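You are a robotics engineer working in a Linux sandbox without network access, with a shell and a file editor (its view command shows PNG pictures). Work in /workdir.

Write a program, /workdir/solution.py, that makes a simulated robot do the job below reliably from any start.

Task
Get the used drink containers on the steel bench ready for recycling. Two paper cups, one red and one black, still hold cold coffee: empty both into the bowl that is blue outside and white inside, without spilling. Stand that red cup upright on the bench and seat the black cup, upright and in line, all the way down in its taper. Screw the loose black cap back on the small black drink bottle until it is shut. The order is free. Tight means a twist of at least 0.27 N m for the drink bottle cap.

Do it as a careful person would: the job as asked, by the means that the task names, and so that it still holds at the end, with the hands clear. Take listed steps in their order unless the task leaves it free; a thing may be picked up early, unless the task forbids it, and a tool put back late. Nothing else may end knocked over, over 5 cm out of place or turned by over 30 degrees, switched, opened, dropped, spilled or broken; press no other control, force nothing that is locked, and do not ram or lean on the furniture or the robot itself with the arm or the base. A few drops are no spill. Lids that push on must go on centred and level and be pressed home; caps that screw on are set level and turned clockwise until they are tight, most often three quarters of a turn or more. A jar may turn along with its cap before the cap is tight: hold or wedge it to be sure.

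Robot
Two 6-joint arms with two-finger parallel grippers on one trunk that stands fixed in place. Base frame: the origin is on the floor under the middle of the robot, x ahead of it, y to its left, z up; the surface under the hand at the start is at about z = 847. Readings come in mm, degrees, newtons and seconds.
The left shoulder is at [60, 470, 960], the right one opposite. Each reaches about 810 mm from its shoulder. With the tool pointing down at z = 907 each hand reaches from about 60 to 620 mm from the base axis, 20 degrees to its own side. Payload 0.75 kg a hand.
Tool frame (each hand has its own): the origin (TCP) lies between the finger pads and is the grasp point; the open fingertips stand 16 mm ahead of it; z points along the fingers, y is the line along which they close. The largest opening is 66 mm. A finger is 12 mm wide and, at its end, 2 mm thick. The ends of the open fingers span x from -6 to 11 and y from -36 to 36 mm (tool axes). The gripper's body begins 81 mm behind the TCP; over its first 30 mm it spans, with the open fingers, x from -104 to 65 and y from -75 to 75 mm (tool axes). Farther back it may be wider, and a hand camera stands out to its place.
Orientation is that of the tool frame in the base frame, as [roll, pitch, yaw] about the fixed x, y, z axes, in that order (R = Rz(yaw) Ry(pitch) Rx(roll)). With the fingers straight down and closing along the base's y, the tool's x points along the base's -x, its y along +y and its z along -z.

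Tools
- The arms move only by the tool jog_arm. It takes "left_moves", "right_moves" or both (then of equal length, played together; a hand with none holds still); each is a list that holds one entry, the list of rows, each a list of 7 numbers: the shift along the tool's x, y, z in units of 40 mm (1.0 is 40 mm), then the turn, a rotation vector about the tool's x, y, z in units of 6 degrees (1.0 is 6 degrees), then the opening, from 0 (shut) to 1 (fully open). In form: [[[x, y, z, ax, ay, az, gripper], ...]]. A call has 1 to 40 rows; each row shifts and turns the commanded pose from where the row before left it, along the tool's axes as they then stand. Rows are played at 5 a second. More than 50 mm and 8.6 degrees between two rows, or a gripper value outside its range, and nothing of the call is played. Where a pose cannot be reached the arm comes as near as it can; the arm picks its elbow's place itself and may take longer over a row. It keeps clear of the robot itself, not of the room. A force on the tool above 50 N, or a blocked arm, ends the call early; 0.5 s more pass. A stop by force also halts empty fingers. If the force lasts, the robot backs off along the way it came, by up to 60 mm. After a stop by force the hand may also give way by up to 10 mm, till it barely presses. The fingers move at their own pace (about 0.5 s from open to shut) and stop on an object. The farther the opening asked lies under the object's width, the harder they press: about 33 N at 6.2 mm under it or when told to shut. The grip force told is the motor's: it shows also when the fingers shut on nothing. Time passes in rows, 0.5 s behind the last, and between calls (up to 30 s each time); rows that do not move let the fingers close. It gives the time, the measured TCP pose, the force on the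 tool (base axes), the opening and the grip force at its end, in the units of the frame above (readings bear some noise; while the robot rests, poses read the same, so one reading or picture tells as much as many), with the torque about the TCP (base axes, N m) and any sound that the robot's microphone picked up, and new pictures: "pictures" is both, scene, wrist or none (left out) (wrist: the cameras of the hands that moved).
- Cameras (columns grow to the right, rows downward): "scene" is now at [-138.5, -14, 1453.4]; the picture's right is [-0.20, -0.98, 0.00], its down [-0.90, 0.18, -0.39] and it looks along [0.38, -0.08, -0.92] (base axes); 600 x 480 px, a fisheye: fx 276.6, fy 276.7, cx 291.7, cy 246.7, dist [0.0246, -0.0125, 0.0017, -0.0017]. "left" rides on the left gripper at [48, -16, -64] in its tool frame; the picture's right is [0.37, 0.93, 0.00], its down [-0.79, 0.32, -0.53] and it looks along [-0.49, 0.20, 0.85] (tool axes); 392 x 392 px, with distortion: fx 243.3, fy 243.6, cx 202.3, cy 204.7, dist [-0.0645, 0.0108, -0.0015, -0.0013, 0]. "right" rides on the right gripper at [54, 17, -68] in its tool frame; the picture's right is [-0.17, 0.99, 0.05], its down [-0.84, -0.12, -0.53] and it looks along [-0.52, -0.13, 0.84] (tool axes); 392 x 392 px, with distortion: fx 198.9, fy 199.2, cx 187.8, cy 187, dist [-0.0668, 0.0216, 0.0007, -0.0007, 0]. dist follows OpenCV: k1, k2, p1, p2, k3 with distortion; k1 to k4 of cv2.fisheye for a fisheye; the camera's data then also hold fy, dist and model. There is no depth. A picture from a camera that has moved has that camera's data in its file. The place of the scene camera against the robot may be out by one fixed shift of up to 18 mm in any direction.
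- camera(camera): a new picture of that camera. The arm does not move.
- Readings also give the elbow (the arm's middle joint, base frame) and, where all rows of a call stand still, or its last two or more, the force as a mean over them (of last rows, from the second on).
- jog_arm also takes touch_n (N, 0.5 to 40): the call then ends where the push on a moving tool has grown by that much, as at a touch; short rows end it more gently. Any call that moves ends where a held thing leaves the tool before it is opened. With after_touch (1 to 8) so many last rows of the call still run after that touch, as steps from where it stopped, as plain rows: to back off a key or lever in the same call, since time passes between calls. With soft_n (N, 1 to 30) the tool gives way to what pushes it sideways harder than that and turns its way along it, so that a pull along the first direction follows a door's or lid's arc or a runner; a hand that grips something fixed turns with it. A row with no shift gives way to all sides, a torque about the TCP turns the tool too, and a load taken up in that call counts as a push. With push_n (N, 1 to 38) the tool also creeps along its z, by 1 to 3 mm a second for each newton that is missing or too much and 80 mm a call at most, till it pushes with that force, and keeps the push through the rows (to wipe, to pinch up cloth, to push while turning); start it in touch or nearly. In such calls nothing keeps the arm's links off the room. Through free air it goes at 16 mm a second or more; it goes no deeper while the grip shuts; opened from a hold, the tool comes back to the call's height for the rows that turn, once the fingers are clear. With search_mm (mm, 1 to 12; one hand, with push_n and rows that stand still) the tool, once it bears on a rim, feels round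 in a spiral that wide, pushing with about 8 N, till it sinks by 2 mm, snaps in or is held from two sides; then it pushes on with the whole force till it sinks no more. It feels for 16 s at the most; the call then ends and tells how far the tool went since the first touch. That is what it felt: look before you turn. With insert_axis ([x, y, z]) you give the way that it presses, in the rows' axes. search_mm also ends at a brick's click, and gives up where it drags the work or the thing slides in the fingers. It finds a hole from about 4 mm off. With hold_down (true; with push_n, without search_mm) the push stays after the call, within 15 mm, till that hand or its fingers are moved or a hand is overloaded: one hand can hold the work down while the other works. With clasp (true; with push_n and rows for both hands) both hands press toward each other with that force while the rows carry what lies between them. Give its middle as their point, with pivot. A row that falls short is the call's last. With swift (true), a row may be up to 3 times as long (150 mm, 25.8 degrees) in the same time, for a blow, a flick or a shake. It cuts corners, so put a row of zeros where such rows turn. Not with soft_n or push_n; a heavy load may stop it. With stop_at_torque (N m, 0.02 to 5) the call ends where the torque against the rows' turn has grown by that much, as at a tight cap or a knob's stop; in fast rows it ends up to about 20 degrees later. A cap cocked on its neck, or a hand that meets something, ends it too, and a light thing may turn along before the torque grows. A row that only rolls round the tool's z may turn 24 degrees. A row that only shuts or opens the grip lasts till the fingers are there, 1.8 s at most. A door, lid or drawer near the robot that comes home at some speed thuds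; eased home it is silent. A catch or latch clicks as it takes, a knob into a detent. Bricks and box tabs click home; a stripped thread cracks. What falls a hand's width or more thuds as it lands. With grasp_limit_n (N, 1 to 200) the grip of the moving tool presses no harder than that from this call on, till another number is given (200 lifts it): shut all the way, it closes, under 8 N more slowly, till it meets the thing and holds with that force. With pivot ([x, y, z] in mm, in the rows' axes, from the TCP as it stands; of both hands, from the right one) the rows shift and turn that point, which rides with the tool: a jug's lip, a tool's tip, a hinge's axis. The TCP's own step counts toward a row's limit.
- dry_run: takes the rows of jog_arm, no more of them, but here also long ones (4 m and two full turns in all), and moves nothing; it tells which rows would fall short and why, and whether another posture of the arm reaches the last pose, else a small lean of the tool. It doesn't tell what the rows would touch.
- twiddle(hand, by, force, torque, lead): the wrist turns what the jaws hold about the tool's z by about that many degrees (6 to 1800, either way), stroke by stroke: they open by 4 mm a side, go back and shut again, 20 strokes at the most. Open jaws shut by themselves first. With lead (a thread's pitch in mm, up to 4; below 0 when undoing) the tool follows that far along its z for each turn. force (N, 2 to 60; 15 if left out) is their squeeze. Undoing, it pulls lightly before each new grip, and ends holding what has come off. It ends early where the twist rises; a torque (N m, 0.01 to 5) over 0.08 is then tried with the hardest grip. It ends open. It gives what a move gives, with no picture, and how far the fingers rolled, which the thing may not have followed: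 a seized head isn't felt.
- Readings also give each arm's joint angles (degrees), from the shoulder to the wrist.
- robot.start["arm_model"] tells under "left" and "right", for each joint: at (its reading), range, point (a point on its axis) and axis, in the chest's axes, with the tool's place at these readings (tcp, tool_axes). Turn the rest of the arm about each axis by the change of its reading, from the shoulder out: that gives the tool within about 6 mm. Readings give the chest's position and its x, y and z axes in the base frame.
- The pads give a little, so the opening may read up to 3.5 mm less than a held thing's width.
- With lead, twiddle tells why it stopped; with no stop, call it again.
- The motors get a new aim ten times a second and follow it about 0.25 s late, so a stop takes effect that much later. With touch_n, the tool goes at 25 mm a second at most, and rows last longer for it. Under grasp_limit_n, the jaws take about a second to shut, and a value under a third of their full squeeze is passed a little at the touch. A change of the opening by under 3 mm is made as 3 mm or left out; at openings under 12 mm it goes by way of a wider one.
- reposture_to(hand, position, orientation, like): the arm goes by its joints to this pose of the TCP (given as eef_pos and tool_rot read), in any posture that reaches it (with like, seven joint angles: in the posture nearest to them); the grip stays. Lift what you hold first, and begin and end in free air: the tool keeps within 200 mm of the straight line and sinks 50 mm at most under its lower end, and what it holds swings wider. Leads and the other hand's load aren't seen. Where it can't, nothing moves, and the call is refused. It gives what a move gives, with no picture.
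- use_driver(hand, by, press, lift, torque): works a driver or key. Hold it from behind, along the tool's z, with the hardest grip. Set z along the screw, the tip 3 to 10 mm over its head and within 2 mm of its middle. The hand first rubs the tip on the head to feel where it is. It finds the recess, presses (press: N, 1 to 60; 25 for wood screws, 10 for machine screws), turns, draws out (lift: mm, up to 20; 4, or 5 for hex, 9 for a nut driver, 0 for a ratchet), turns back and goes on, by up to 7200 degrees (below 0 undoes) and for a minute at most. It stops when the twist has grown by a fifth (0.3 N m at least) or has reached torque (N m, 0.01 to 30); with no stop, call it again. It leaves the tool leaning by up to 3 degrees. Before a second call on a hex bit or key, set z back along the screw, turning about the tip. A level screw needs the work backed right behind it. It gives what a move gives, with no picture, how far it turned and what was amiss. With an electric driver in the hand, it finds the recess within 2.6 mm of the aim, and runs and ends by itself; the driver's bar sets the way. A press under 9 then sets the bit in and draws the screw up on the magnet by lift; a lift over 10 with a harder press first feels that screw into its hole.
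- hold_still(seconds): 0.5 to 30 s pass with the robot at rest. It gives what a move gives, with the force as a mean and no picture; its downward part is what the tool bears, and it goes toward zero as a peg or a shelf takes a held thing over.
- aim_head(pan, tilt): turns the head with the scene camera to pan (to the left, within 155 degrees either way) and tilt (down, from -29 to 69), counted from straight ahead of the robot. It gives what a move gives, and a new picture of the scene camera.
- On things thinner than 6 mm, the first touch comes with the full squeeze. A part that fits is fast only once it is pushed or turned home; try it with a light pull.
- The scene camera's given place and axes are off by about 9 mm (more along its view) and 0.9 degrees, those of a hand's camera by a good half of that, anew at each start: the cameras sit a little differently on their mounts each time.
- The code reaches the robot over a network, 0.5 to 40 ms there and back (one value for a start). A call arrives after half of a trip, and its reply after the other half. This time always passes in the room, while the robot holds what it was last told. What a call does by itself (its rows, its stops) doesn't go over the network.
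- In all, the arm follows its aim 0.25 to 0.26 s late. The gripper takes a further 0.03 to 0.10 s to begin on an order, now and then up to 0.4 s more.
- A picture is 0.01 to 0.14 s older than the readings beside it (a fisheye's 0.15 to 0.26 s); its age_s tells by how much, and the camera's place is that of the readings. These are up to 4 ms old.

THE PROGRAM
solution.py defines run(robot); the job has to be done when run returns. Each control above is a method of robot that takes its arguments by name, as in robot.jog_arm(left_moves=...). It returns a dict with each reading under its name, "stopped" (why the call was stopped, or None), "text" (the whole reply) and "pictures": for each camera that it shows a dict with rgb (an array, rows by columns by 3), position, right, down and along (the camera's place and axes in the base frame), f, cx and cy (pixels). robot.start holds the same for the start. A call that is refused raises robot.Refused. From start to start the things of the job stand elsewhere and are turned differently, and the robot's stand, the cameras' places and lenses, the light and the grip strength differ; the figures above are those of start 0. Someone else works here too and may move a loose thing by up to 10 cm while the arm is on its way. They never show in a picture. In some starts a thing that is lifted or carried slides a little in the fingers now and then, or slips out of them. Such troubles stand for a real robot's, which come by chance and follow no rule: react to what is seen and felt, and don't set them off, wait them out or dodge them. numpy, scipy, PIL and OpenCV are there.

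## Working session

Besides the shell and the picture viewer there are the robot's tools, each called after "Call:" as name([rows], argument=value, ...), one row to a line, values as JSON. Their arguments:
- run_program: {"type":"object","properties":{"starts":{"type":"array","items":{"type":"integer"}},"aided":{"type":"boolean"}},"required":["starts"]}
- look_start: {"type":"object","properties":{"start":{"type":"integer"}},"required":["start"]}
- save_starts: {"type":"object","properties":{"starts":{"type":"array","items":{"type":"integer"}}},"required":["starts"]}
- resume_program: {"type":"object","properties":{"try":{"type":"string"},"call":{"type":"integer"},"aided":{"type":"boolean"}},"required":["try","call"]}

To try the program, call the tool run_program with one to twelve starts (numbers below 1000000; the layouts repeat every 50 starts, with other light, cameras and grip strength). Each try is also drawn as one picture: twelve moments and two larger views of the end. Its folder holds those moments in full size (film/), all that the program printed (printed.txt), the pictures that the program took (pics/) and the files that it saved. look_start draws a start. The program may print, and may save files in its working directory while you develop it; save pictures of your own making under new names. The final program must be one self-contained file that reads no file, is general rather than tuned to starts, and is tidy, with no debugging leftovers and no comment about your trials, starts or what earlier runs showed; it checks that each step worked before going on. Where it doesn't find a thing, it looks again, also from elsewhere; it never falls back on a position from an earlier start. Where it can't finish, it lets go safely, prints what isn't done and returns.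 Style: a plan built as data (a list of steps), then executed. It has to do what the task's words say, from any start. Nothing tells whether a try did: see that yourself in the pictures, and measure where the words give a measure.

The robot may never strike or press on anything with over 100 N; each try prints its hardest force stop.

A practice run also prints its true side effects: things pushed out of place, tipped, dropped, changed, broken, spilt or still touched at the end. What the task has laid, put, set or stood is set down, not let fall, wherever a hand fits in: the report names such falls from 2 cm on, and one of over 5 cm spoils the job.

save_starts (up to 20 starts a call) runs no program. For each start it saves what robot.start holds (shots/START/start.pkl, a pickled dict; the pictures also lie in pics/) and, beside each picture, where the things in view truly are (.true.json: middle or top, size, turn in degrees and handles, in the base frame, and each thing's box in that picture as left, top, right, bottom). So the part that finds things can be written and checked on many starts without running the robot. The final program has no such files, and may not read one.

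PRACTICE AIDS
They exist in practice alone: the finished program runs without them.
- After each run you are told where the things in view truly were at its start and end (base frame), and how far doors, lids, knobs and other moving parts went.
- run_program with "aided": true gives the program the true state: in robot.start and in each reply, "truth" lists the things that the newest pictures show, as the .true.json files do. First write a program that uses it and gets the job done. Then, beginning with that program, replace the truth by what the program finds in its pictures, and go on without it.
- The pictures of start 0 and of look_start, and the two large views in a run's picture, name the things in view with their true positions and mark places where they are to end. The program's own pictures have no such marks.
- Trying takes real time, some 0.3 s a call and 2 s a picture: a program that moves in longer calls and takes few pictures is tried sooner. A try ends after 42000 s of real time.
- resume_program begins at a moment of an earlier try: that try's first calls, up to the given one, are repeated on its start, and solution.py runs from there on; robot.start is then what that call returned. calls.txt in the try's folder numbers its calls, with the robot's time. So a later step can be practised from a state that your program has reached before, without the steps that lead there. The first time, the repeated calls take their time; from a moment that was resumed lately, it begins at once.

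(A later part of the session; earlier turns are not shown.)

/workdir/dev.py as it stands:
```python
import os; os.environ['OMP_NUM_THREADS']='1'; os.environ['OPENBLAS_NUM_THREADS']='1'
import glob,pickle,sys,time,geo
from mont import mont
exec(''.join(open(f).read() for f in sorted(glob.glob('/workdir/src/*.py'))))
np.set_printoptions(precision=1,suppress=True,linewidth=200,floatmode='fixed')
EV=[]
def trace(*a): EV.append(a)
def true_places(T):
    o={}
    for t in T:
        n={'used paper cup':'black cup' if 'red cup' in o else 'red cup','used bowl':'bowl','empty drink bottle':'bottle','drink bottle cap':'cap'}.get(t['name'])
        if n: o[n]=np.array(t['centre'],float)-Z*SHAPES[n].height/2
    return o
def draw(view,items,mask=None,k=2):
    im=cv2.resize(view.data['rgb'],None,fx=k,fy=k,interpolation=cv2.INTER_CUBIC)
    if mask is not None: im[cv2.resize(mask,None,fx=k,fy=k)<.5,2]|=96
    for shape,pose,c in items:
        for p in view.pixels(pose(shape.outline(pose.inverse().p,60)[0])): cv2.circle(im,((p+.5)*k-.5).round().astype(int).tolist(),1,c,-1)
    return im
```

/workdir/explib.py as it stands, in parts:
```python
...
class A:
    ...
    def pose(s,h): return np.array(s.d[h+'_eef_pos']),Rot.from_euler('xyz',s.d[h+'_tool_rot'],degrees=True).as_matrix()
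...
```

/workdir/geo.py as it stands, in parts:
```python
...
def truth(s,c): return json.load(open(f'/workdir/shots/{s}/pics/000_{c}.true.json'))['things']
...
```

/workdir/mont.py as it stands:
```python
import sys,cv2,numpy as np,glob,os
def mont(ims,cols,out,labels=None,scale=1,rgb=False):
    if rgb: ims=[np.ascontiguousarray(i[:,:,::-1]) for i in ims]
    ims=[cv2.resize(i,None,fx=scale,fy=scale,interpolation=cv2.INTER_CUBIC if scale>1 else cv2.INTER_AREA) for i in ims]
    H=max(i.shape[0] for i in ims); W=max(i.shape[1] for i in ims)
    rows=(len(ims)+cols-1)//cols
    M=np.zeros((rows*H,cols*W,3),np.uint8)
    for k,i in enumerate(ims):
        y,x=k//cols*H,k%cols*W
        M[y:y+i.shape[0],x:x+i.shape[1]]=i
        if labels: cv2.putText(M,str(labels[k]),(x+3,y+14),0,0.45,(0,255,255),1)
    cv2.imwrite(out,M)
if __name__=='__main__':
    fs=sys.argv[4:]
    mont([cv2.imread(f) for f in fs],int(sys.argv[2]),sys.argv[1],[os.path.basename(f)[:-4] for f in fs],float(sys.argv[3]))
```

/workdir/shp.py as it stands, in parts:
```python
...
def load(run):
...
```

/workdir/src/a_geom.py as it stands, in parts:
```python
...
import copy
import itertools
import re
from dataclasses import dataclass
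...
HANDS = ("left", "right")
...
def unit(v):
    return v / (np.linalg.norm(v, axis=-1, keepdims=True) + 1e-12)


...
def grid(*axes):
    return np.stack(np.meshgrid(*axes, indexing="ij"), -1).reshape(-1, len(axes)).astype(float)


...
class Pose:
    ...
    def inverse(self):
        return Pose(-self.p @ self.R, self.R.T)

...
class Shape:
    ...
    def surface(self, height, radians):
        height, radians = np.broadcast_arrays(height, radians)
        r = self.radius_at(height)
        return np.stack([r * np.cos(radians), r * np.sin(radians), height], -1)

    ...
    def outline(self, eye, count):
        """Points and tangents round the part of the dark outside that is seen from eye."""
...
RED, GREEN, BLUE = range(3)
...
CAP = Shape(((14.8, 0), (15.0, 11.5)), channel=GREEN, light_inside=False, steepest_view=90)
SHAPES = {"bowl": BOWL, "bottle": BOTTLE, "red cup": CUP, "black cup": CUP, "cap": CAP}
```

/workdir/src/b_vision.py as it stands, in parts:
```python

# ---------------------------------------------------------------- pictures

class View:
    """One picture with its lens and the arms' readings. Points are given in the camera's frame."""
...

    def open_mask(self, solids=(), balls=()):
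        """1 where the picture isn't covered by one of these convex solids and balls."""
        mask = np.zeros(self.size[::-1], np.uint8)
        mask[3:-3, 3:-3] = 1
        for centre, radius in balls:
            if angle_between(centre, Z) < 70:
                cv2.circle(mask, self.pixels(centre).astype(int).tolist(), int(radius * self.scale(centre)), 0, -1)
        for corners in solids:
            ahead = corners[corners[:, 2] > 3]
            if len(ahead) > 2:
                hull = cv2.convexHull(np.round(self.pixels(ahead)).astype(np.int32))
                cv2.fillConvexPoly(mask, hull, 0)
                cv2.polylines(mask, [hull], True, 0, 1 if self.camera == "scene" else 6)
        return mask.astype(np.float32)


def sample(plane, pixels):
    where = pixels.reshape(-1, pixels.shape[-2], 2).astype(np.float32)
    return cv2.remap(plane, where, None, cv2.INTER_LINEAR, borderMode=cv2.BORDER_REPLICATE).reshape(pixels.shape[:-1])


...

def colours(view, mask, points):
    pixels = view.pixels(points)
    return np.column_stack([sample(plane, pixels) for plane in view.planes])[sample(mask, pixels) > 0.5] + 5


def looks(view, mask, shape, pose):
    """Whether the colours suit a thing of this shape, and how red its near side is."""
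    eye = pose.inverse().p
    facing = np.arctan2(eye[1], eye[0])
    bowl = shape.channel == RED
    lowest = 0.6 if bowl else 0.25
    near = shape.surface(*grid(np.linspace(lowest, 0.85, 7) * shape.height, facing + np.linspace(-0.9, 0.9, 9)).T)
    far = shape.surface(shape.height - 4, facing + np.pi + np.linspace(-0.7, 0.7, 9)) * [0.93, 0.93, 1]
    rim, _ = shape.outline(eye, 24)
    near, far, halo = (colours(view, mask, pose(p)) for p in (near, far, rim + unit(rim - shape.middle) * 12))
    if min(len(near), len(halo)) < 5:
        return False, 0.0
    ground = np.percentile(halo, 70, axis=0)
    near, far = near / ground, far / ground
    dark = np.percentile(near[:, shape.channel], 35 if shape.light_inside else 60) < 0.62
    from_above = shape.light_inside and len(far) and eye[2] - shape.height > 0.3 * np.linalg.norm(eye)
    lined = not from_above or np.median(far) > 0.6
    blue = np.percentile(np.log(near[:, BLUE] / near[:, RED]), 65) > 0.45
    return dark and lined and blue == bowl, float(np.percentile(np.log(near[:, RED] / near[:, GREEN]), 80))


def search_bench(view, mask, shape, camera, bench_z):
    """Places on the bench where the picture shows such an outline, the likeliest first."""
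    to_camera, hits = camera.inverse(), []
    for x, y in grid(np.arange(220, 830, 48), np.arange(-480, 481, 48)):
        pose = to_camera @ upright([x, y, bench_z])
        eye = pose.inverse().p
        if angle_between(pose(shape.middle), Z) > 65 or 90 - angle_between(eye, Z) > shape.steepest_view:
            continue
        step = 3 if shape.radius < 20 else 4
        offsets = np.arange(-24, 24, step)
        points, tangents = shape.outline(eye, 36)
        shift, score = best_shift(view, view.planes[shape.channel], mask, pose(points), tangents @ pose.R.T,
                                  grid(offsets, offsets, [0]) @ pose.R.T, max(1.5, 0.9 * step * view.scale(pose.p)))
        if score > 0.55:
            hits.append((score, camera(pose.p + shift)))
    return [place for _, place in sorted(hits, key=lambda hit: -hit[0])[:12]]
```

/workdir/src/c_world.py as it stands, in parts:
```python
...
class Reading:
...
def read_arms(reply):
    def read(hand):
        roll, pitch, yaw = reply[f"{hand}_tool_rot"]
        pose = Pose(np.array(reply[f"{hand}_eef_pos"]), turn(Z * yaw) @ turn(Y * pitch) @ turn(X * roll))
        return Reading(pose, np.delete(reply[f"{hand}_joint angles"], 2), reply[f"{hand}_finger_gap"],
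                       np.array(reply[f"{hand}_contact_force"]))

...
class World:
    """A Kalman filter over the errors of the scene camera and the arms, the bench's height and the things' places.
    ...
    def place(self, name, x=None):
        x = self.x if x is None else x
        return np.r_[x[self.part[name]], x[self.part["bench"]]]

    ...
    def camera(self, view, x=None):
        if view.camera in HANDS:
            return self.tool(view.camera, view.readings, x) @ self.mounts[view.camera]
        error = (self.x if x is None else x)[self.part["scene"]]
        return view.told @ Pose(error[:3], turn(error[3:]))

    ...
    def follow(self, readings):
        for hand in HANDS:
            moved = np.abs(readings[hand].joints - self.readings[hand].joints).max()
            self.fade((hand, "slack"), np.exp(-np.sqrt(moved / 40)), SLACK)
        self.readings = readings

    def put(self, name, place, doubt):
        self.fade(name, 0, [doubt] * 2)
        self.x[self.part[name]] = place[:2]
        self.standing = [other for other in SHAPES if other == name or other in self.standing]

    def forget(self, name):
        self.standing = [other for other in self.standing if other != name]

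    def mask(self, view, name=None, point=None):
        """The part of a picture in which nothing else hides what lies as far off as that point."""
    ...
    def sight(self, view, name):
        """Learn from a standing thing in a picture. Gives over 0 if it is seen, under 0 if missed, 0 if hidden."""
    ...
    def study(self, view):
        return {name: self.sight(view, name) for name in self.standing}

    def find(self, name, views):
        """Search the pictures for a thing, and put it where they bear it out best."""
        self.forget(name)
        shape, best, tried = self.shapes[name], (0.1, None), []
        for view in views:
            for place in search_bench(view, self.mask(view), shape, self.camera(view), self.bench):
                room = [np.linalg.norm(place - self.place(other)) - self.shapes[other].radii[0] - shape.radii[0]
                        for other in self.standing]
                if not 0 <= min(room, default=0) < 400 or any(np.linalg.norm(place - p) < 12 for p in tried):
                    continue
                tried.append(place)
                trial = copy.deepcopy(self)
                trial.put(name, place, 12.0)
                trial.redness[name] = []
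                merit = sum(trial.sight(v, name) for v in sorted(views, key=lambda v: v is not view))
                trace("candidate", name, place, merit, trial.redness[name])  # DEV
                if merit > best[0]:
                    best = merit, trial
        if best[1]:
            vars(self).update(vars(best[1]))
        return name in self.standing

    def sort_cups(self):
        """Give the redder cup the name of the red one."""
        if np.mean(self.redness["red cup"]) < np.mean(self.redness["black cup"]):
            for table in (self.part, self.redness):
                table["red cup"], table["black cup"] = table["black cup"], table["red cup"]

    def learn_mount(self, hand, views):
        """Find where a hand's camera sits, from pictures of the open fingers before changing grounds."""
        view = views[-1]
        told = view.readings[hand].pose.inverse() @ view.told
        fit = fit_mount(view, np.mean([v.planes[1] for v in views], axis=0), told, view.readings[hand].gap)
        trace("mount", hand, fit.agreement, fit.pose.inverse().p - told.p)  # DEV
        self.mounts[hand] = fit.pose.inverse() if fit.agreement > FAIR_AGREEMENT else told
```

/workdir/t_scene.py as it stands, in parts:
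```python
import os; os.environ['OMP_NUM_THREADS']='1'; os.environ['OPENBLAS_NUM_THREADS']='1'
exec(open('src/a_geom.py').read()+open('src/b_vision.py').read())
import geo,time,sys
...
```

View /workdir/tmp/a.png

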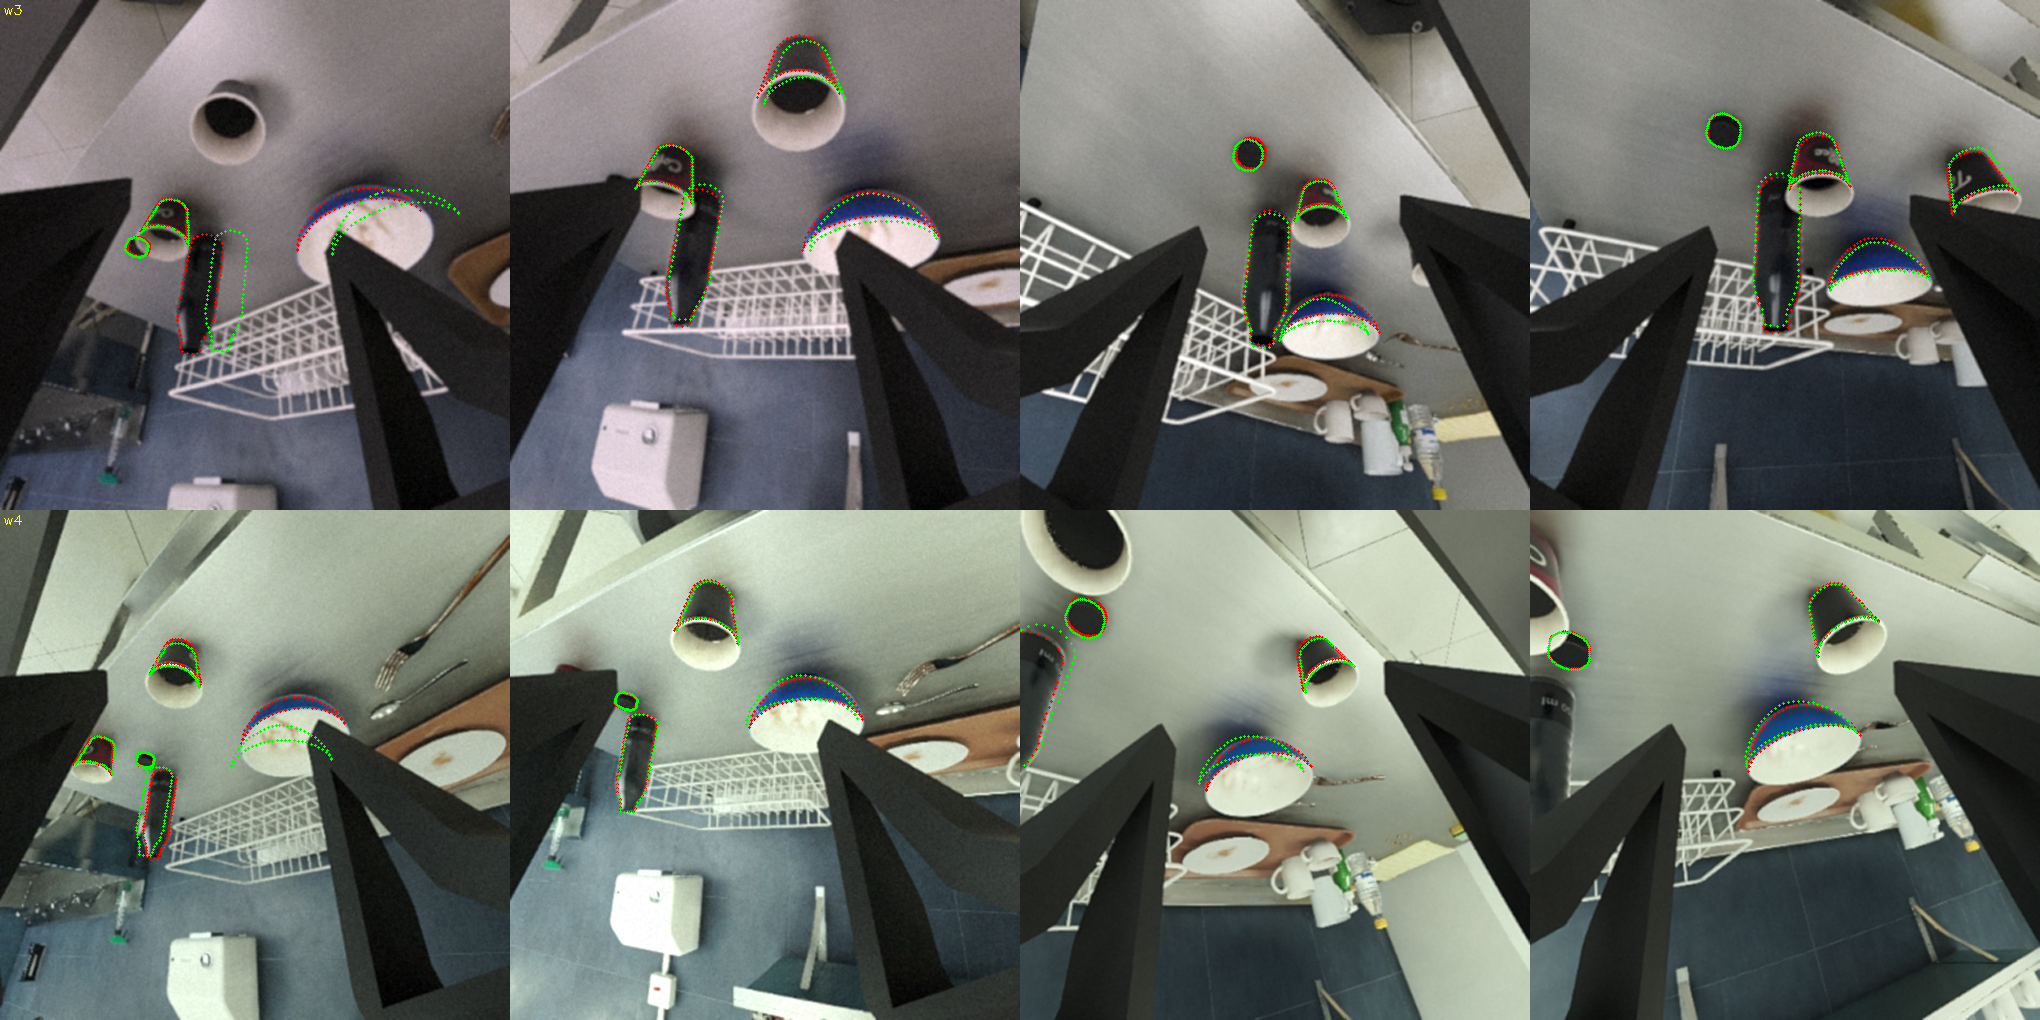

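```bash
cd /workdir && python3 - <<'E'
s=open('src/b_vision.py').read()
a=s.index("def colours("); b=s.index("def search_bench")
s=s[:a]+'''def colours(view, mask, points):
    pixels = view.pixels(points)
    return np.column_stack([sample(plane, pixels) for plane in view.planes])[sample(mask, pixels) > 0.5] + 5


def colours_within(view, mask, border):
    area = cv2.fillPoly(np.zeros(mask.shape, np.uint8), [np.round(view.pixels(border)).astype(np.int32)], 1)
    return view.data["rgb"][cv2.erode(area, None) * mask > 0] + 5.0


def looks(view, mask, shape, pose):
    """Whether the colours suit a thing of this shape, and how red its outside is."""
    eye = pose.inverse().p
    border, _ = shape.outline(eye, 40)
    far = shape.surface(shape.height - 4, np.arctan2(-eye[1], -eye[0]) + np.linspace(-0.7, 0.7, 9)) * [0.93, 0.93, 1]
    far, halo = (colours(view, mask, pose(p)) for p in (far, border + unit(border - shape.middle) * 12))
    outside = colours_within(view, mask, pose(border))
    if min(len(outside), len(halo)) < 5:
        return False, 0.0
    ground = np.percentile(halo, 70, axis=0)
    outside, far = outside / ground, far / ground
    dark = np.median(outside[:, shape.channel]) < 0.62
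    from_above = shape.light_inside and len(far) and eye[2] - shape.height > 0.3 * np.linalg.norm(eye)
    lined = not from_above or np.median(far) > 0.6
    blue = np.median(np.log(outside[:, BLUE] / outside[:, RED]))
    red = np.median(np.log(outside[:, RED] / outside[:, GREEN]))
    trace("looks", np.median(outside[:, shape.channel]), np.median(far) if from_above else 9, blue, red)  # DEV
    return dark and lined and (blue > 0.45) == (shape.channel == RED), float(red)


'''+s[b:]
open('src/b_vision.py','w').write(s)
E
cat > t_world.py <<'E'
from dev import *
def job(s):
    EV.clear(); t0=time.time()
    L=pickle.load(open(f'runs/005_start{s}/log.pkl','rb')); T=true_places(geo.truth(s,'scene'))
    w=World(read_arms(L[1])); V=[View(k,p,read_arms(d)) for d in L for k,p in d['pictures'].items()]
    for h in HANDS: w.learn_mount(h,[v for v in V if v.camera==h])
    out=f'== {s} '
    for n in list(SHAPES)[:4]: w.find(n,[V[3]])
    def cands(): return ' cand '+' '.join(f'{e[1][:3]}{"" if min(np.linalg.norm(e[2]-t) for t in T.values())<45 else "F"}{e[3]:.2f}' for e in EV if e[0]=='candidate' and e[3]>0)
    out+=cands(); EV.clear()
    for v in V[4:]: w.follow(v.readings); w.study(v)
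    for n in SHAPES:
        if n not in w.standing: out+=f' refind {n} {w.find(n,V[3:])}'
    out+=cands(); EV.clear()
    for v in V[3:]: w.study(v)
    st={}
    for a,e in zip(EV,EV[1:]):
        if e[0]=='sight' and a[0]=='looks': st.setdefault(e[2],[]).append(a[1:])
    E=np.array([w.place(n)-T[n] for n in w.standing if n in T]); out+=f'\n rest {np.linalg.norm(E-E.mean(0),axis=1)} t {time.time()-t0:.0f}'
    return out,st
from multiprocessing import Pool
S={}
for o,st in Pool(2).imap(job,(2,3,4,6,9,22,32,36)):
    print(o)
    for k in st: S.setdefault(k,[]).extend(st[k])
np.set_printoptions(precision=2)
for k in S: print(k,np.min(S[k],0),np.max(S[k],0))
E
python3 t_world.py
```

```text
== 2  cand bow0.37 bot0.50 bot0.50 red0.35 red0.27 bla0.27 refind cap True cand cap2.27 capF0.21 capF0.05 capF0.05 capF0.14
 rest [  0.9   4.6 153.1 155.7   1.5] t 4
== 3  cand bow0.36 bot0.31 botF0.31 bot0.07 bot0.31 red0.36 red0.36 bla0.36 blaF0.15 refind cap True cand cap1.76 capF0.26 capF0.95 capF0.16 capF0.36 capF0.50 capF0.95 capF0.61 capF1.02 capF0.55 capF0.14 capF0.26 capF0.12 capF0.36 capF0.01 capF0.71 capF0.07 capF0.06 capF1.27 capF0.01 capF0.41 capF0.66 capF0.16 capF0.35 capF0.02 capF0.13
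 rest [2.8 3.1 1.0 3.5 2.6] t 5
== 4  cand bow0.34 bot0.50 bot0.50 bot0.45 red0.25 red0.27 bla0.24 refind cap True cand cap2.11 capF0.22 capF0.42 capF0.07 capF0.06 capF0.19 capF0.35 capF0.26
 rest [4.5 3.7 3.3 3.1 1.7] t 4
== 6  cand bow0.36 bot0.44 botF0.19 botF0.19 botF0.21 botF0.22 red0.39 redF0.16 blaF0.15 refind cap True cand capF0.38 capF0.46 capF0.95 capF0.51 capF0.64 cap1.50 capF0.52 capF0.05 capF0.09 capF0.71 capF0.02 capF0.38 capF0.52 capF0.47
 rest [ 66.8  68.0 205.1 252.3  69.2] t 4
== 9  cand bow0.26 bot0.44 botF0.46 bot0.42 red0.40 red0.40 bla0.40 refind cap True cand cap2.35 capF0.05 capF0.17 capF0.13 capF0.19
 rest [  5.7  10.9 110.3 108.8   2.3] t 3
== 22  cand bow0.36 bot0.45 bot0.45 bot0.46 red0.37 red0.35 red0.32 bla0.35 bla0.32 refind cap True cand cap1.08 capF0.49 capF0.29 capF0.10 capF0.19 capF0.48 capF0.47 capF0.88 capF0.26 capF0.22 cap1.07 capF0.22 capF0.51 capF0.51 capF0.19
 rest [  1.2   5.1 256.6 253.6   1.7] t 4
== 32  cand bow0.39 bot0.45 bot0.45 red0.36 red0.32 bla0.34 refind cap True cand cap1.82 capF0.06 capF0.12 capF0.45 capF0.46 capF0.17 capF0.16
 rest [  1.3   2.7 220.3 224.1   2.3] t 4
== 36  cand bow0.35 bot0.50 botF0.50 red0.36 red0.27 bla0.27 refind cap True cand cap2.13 capF0.37 capF0.21 capF0.04 capF0.19 capF0.29 capF0.44
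 rest [  1.7   5.7 243.7 242.3   0.8] t 4
bowl [ 0.13  0.75  0.41 -0.80] [ 0.56  9.00  1.47 -0.20]
bottle [ 0.20  9.00 -0.22 -0.06] [0.44 9.00 0.14 0.16]
red cup [ 0.18  0.99 -0.52  0.00] [0.56 9.00 0.04 0.57]
black cup [ 0.20  0.56 -0.70 -0.01] [0.83 9.00 0.01 0.63]
cap [ 0.20  9.00 -0.03 -0.05] [0.34 9.00 0.11 0.03]
```

```bash
cd /workdir && python3 - <<'E'
from dev import *
ims=[]
for s in (3,6,22):
    EV.clear()
    L=pickle.load(open(f'runs/005_start{s}/log.pkl','rb')); T=true_places(geo.truth(s,'scene'))
    w=World(read_arms(L[1])); V=[View(k,p,read_arms(d)) for d in L for k,p in d['pictures'].items()]
    for h in HANDS: w.learn_mount(h,[v for v in V if v.camera==h])
    for n in list(SHAPES)[:4]: w.find(n,[V[3]])
    if s==6:
        ims.append(draw(V[3],[(e[3],e[4].pose,(255,0,0)) for e in EV if e[0]=='sight' and e[2]=='black cup'],w.mask(V[3]),3)[600:1050,650:1250])
        for a,e in zip(EV,EV[1:]):
            if e[0]=='sight' and 'cup' in e[2]: print(e[2],w.camera(V[3])(e[5].p),e[7],e[4].agreement,e[10],a[1:] if a[0]=='looks' else '')
        print(T)
    for v in V[4:]: w.follow(v.readings); w.study(v)
    EV.clear(); w.find('cap',V[3:]); cur=[]
    for e in EV:
        if e[0]=='sight': cur.append(e)
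        if e[0]=='candidate':
            if e[3]>.7:
                row=[]
                for c in cur:
                    im=draw(c[1],[(CAP,c[4].pose,(255,0,0))],None,2); p=(c[1].pixels(c[4].pose.p)*2).astype(int); row.append(cv2.getRectSubPix(im,(150,150),p.tolist()))
                row+=[np.zeros((150,150,3),np.uint8)]*(6-len(row)); ims.append(np.vstack([np.hstack(row[:3]),np.hstack(row[3:])])); cv2.putText(ims[-1],f'{s} {e[3]:.2f} {e[2]}',(2,14),0,.5,(255,255,0))
            cur=[]
mont([cv2.resize(i,(450,300)) for i in ims],4,'tmp/a.png',rgb=True)
E
```

```text
red cup [349.1 257.2 853.7] True 0.8875 1.0322634892978744 (np.float64(0.2954624719765986), np.float32(1.3679293), np.float64(-5.82288118620031e-05), np.float64(0.034995043503813036))
red cup [601.2  93.4 853.9] True 0.711864406779661 9.531113166473844 (np.float64(0.5324786922398316), np.float32(0.63739705), np.float64(-0.007163116585648337), np.float64(0.028140516065684074))
black cup [601.3  93.1 854.3] True 0.7068965517241379 8.57496353323995 (np.float64(0.5241658029243661), np.float32(0.624992), np.float64(-0.006788727837232043), np.float64(0.028554696279558138))
{'red cup': array([269.0,  52.0, 857.0]), 'bowl': array([451.0,  71.0, 856.2]), 'black cup': array([352.0, 268.0, 857.0]), 'bottle': array([307.0, -66.0, 856.0]), 'cap': array([384.0, -96.0, 856.2])}
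```

View /workdir/tmp/a.png

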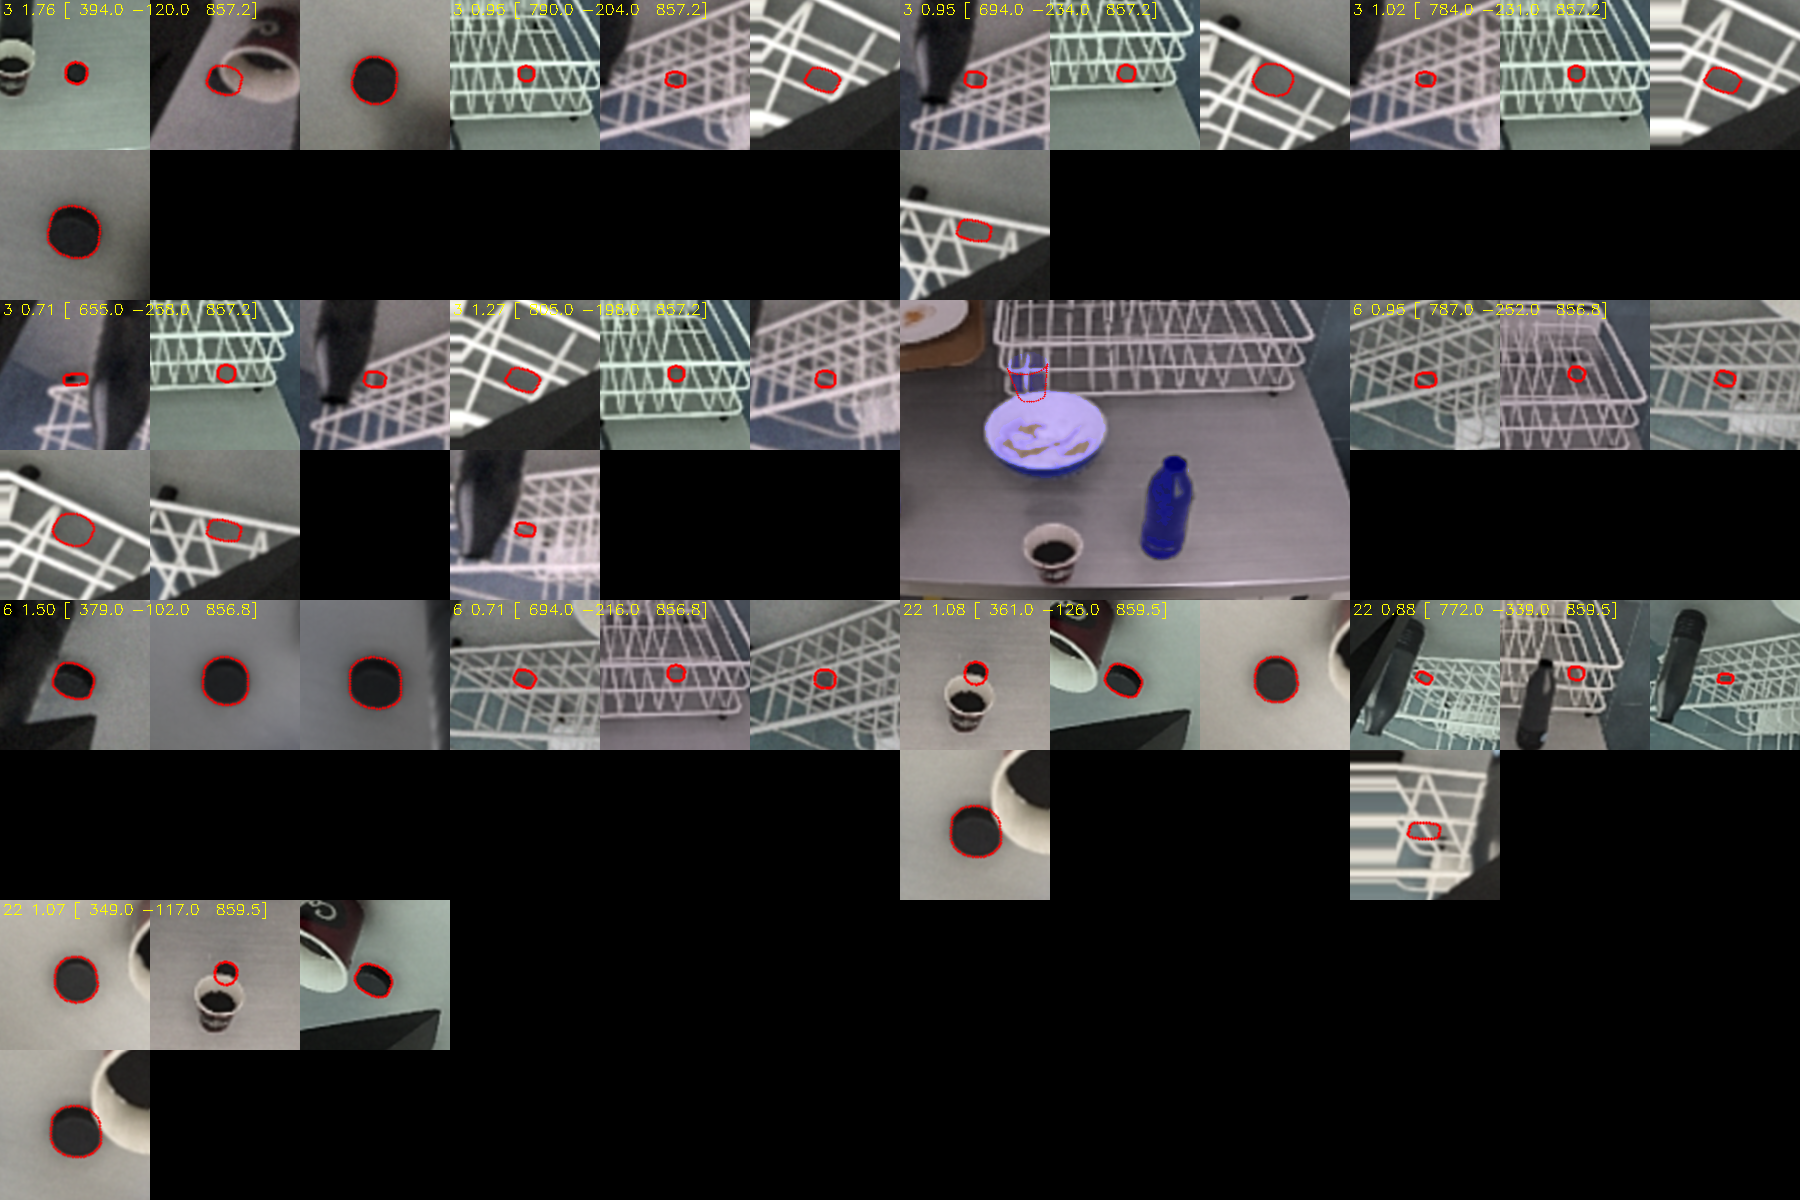

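```bash
cd /workdir && python3 - <<'E'
s=open('src/b_vision.py').read()
s=s.replace('''    def open_mask(self''','''    @functools.cached_property
    def plain(self):
        """1 where the picture has no edges."""
        shade = np.log(cv2.GaussianBlur(sum(self.planes) / 3, (0, 0), 1.0) + 10)
        return (cv2.morphologyEx(shade, cv2.MORPH_GRADIENT, np.ones((3, 3))) < 0.085).astype(np.float32)

    def open_mask(self''').replace("if score > 0.55:","if score > 0.4:").replace("key=lambda hit: -hit[0])[:12]]","key=lambda hit: -hit[0])]")
open('src/b_vision.py','w').write(s)
s=open('src/a_geom.py').read().replace("import itertools\n","import functools\nimport itertools\n")
open('src/a_geom.py','w').write(s)
s=open('src/c_world.py').read()
a=s.index("    def find("); b=s.index("    def sort_cups")
s=s[:a]+'''    def bareness(self, view, mask, place, radii):
        """The share of these circles round a place that a picture shows as plain bench, of all that it shows."""
        radius, radians = grid(radii, np.arange(0, 2 * np.pi, 0.15)).T
        points = place + np.column_stack([radius * np.cos(radians), radius * np.sin(radians), 0 * radius])
        pixels = view.pixels(self.camera(view).inverse()(points))
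        seen = sample(mask, pixels)
        return (sample(view.plain, pixels) * seen).sum() / max(seen.sum(), 0.3 * len(seen))

    def candidates(self, name, view):
        shape, mask = self.shapes[name], self.mask(view)
        for place in search_bench(view, mask, shape, self.camera(view), self.bench):
            room = min((np.linalg.norm(place - self.place(other)) - self.shapes[other].radii[0] - shape.radii[0]
                        for other in self.standing), default=0)
            if 0 <= room < 400 and self.bareness(view, mask, place, shape.radii[0] + np.array([12, 20, 28])) > 0.4:
                yield place

    def find(self, name, views):
        """Search the pictures for a thing, and put it where they bear it out best."""
        self.forget(name)
        best, tried = (0.1, None), []
        for view in views:
            for place in itertools.islice(self.candidates(name, view), 6):
                if any(np.linalg.norm(place - p) < 20 for p in tried):
                    continue
                tried.append(place)
                trial = copy.deepcopy(self)
                trial.put(name, place, 25.0)
                trial.redness[name] = []
                merit = sum(trial.sight(v, name) for v in sorted(views, key=lambda v: v is not view))
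                trace("candidate", name, trial.place(name), merit, trial.redness[name])  # DEV
                if merit > best[0]:
                    best = merit, trial
        if best[1]:
            vars(self).update(vars(best[1]))
        return name in self.standing

'''+s[b:]
open('src/c_world.py','w').write(s)
s=open('t_world.py').read().replace("    for v in V[3:]: w.study(v)","    w.sort_cups()\n    for v in V[3:]: w.study(v)\n    mont([draw(V[3],[],V[3].plain,1)[100:400,100:500]],1,f'tmp/w{s}.png',rgb=True)")
open('t_world.py','w').write(s)
E
python3 t_world.py; python3 mont.py tmp/a.png 4 1.2 tmp/w{2,3,4,6,9,22,32,36}.png
```

```text
== 2  cand bow0.37 bot0.50 bot0.50 bot0.50 botF0.06 red0.35 red0.27 bla0.27 refind cap True cand cap2.27 cap0.09
 rest [0.9 4.8 1.6 4.5 1.7] t 4
== 3  cand botF0.32 bot0.31 botF0.36 red0.36 redF0.36 blaF0.36 refind bowl True refind cap True cand bow1.19 cap1.76 capF0.20 capF0.06 capF0.29 capF0.43 capF0.06 capF0.52
 rest [2.7 3.8 2.2 4.2 2.9] t 5
== 4  cand bow0.34 bot0.50 bot0.45 bot0.50 red0.24 red0.27 red0.30 bla0.26 bla0.25 refind cap True cand cap2.12 capF0.07 capF0.22 capF0.02 capF0.22
 rest [5.0 3.9 3.3 3.6 2.2] t 3
== 6  cand bot0.44 bot0.45 red0.39 refind bowl True refind black cup True refind cap True cand bow1.46 bla0.30 bla0.38 bla1.42 cap1.48 capF0.01 capF0.21 cap1.50 capF0.46 capF0.04
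 rest [1.2 0.9 0.9 1.8 1.3] t 6
== 9  cand bot0.42 bot0.44 bot0.41 red0.39 bla0.39 refind bowl True refind cap True cand bow1.05 cap2.36 capF0.05 capF0.07
 rest [3.6 4.2 2.8 4.3 2.2] t 4
== 22  cand bow0.36 bot0.45 botF0.45 red0.37 red0.32 red0.35 red0.36 bla0.34 bla0.35 refind cap True cand cap1.09 capF0.29 cap0.28 cap1.00
 rest [2.2 3.3 1.7 1.8 1.0] t 4
== 32  cand bot0.45 bot0.47 red0.36 red0.34 bla0.34 blaF0.10 refind bowl True refind cap True cand bow2.01 cap1.82 capF0.07 capF0.17
 rest [1.2 1.4 0.6 2.1 1.3] t 5
== 36  cand bow0.34 bot0.47 botF0.50 red0.36 red0.29 bla0.29 refind cap True cand cap2.13 capF0.11
 rest [2.2 5.8 2.3 5.2 1.0] t 4
bowl [ 0.13  1.06  0.40 -0.80] [ 0.57  9.00  1.47 -0.20]
bottle [ 0.20  9.00 -0.22 -0.06] [0.44 9.00 0.14 0.16]
red cup [ 0.20  0.85 -0.70  0.07] [ 0.52  9.00 -0.11  0.63]
black cup [ 0.18  0.99 -0.06 -0.01] [0.51 9.00 0.05 0.05]
cap [ 0.20  9.00 -0.04 -0.05] [0.34 9.00 0.11 0.03]
```

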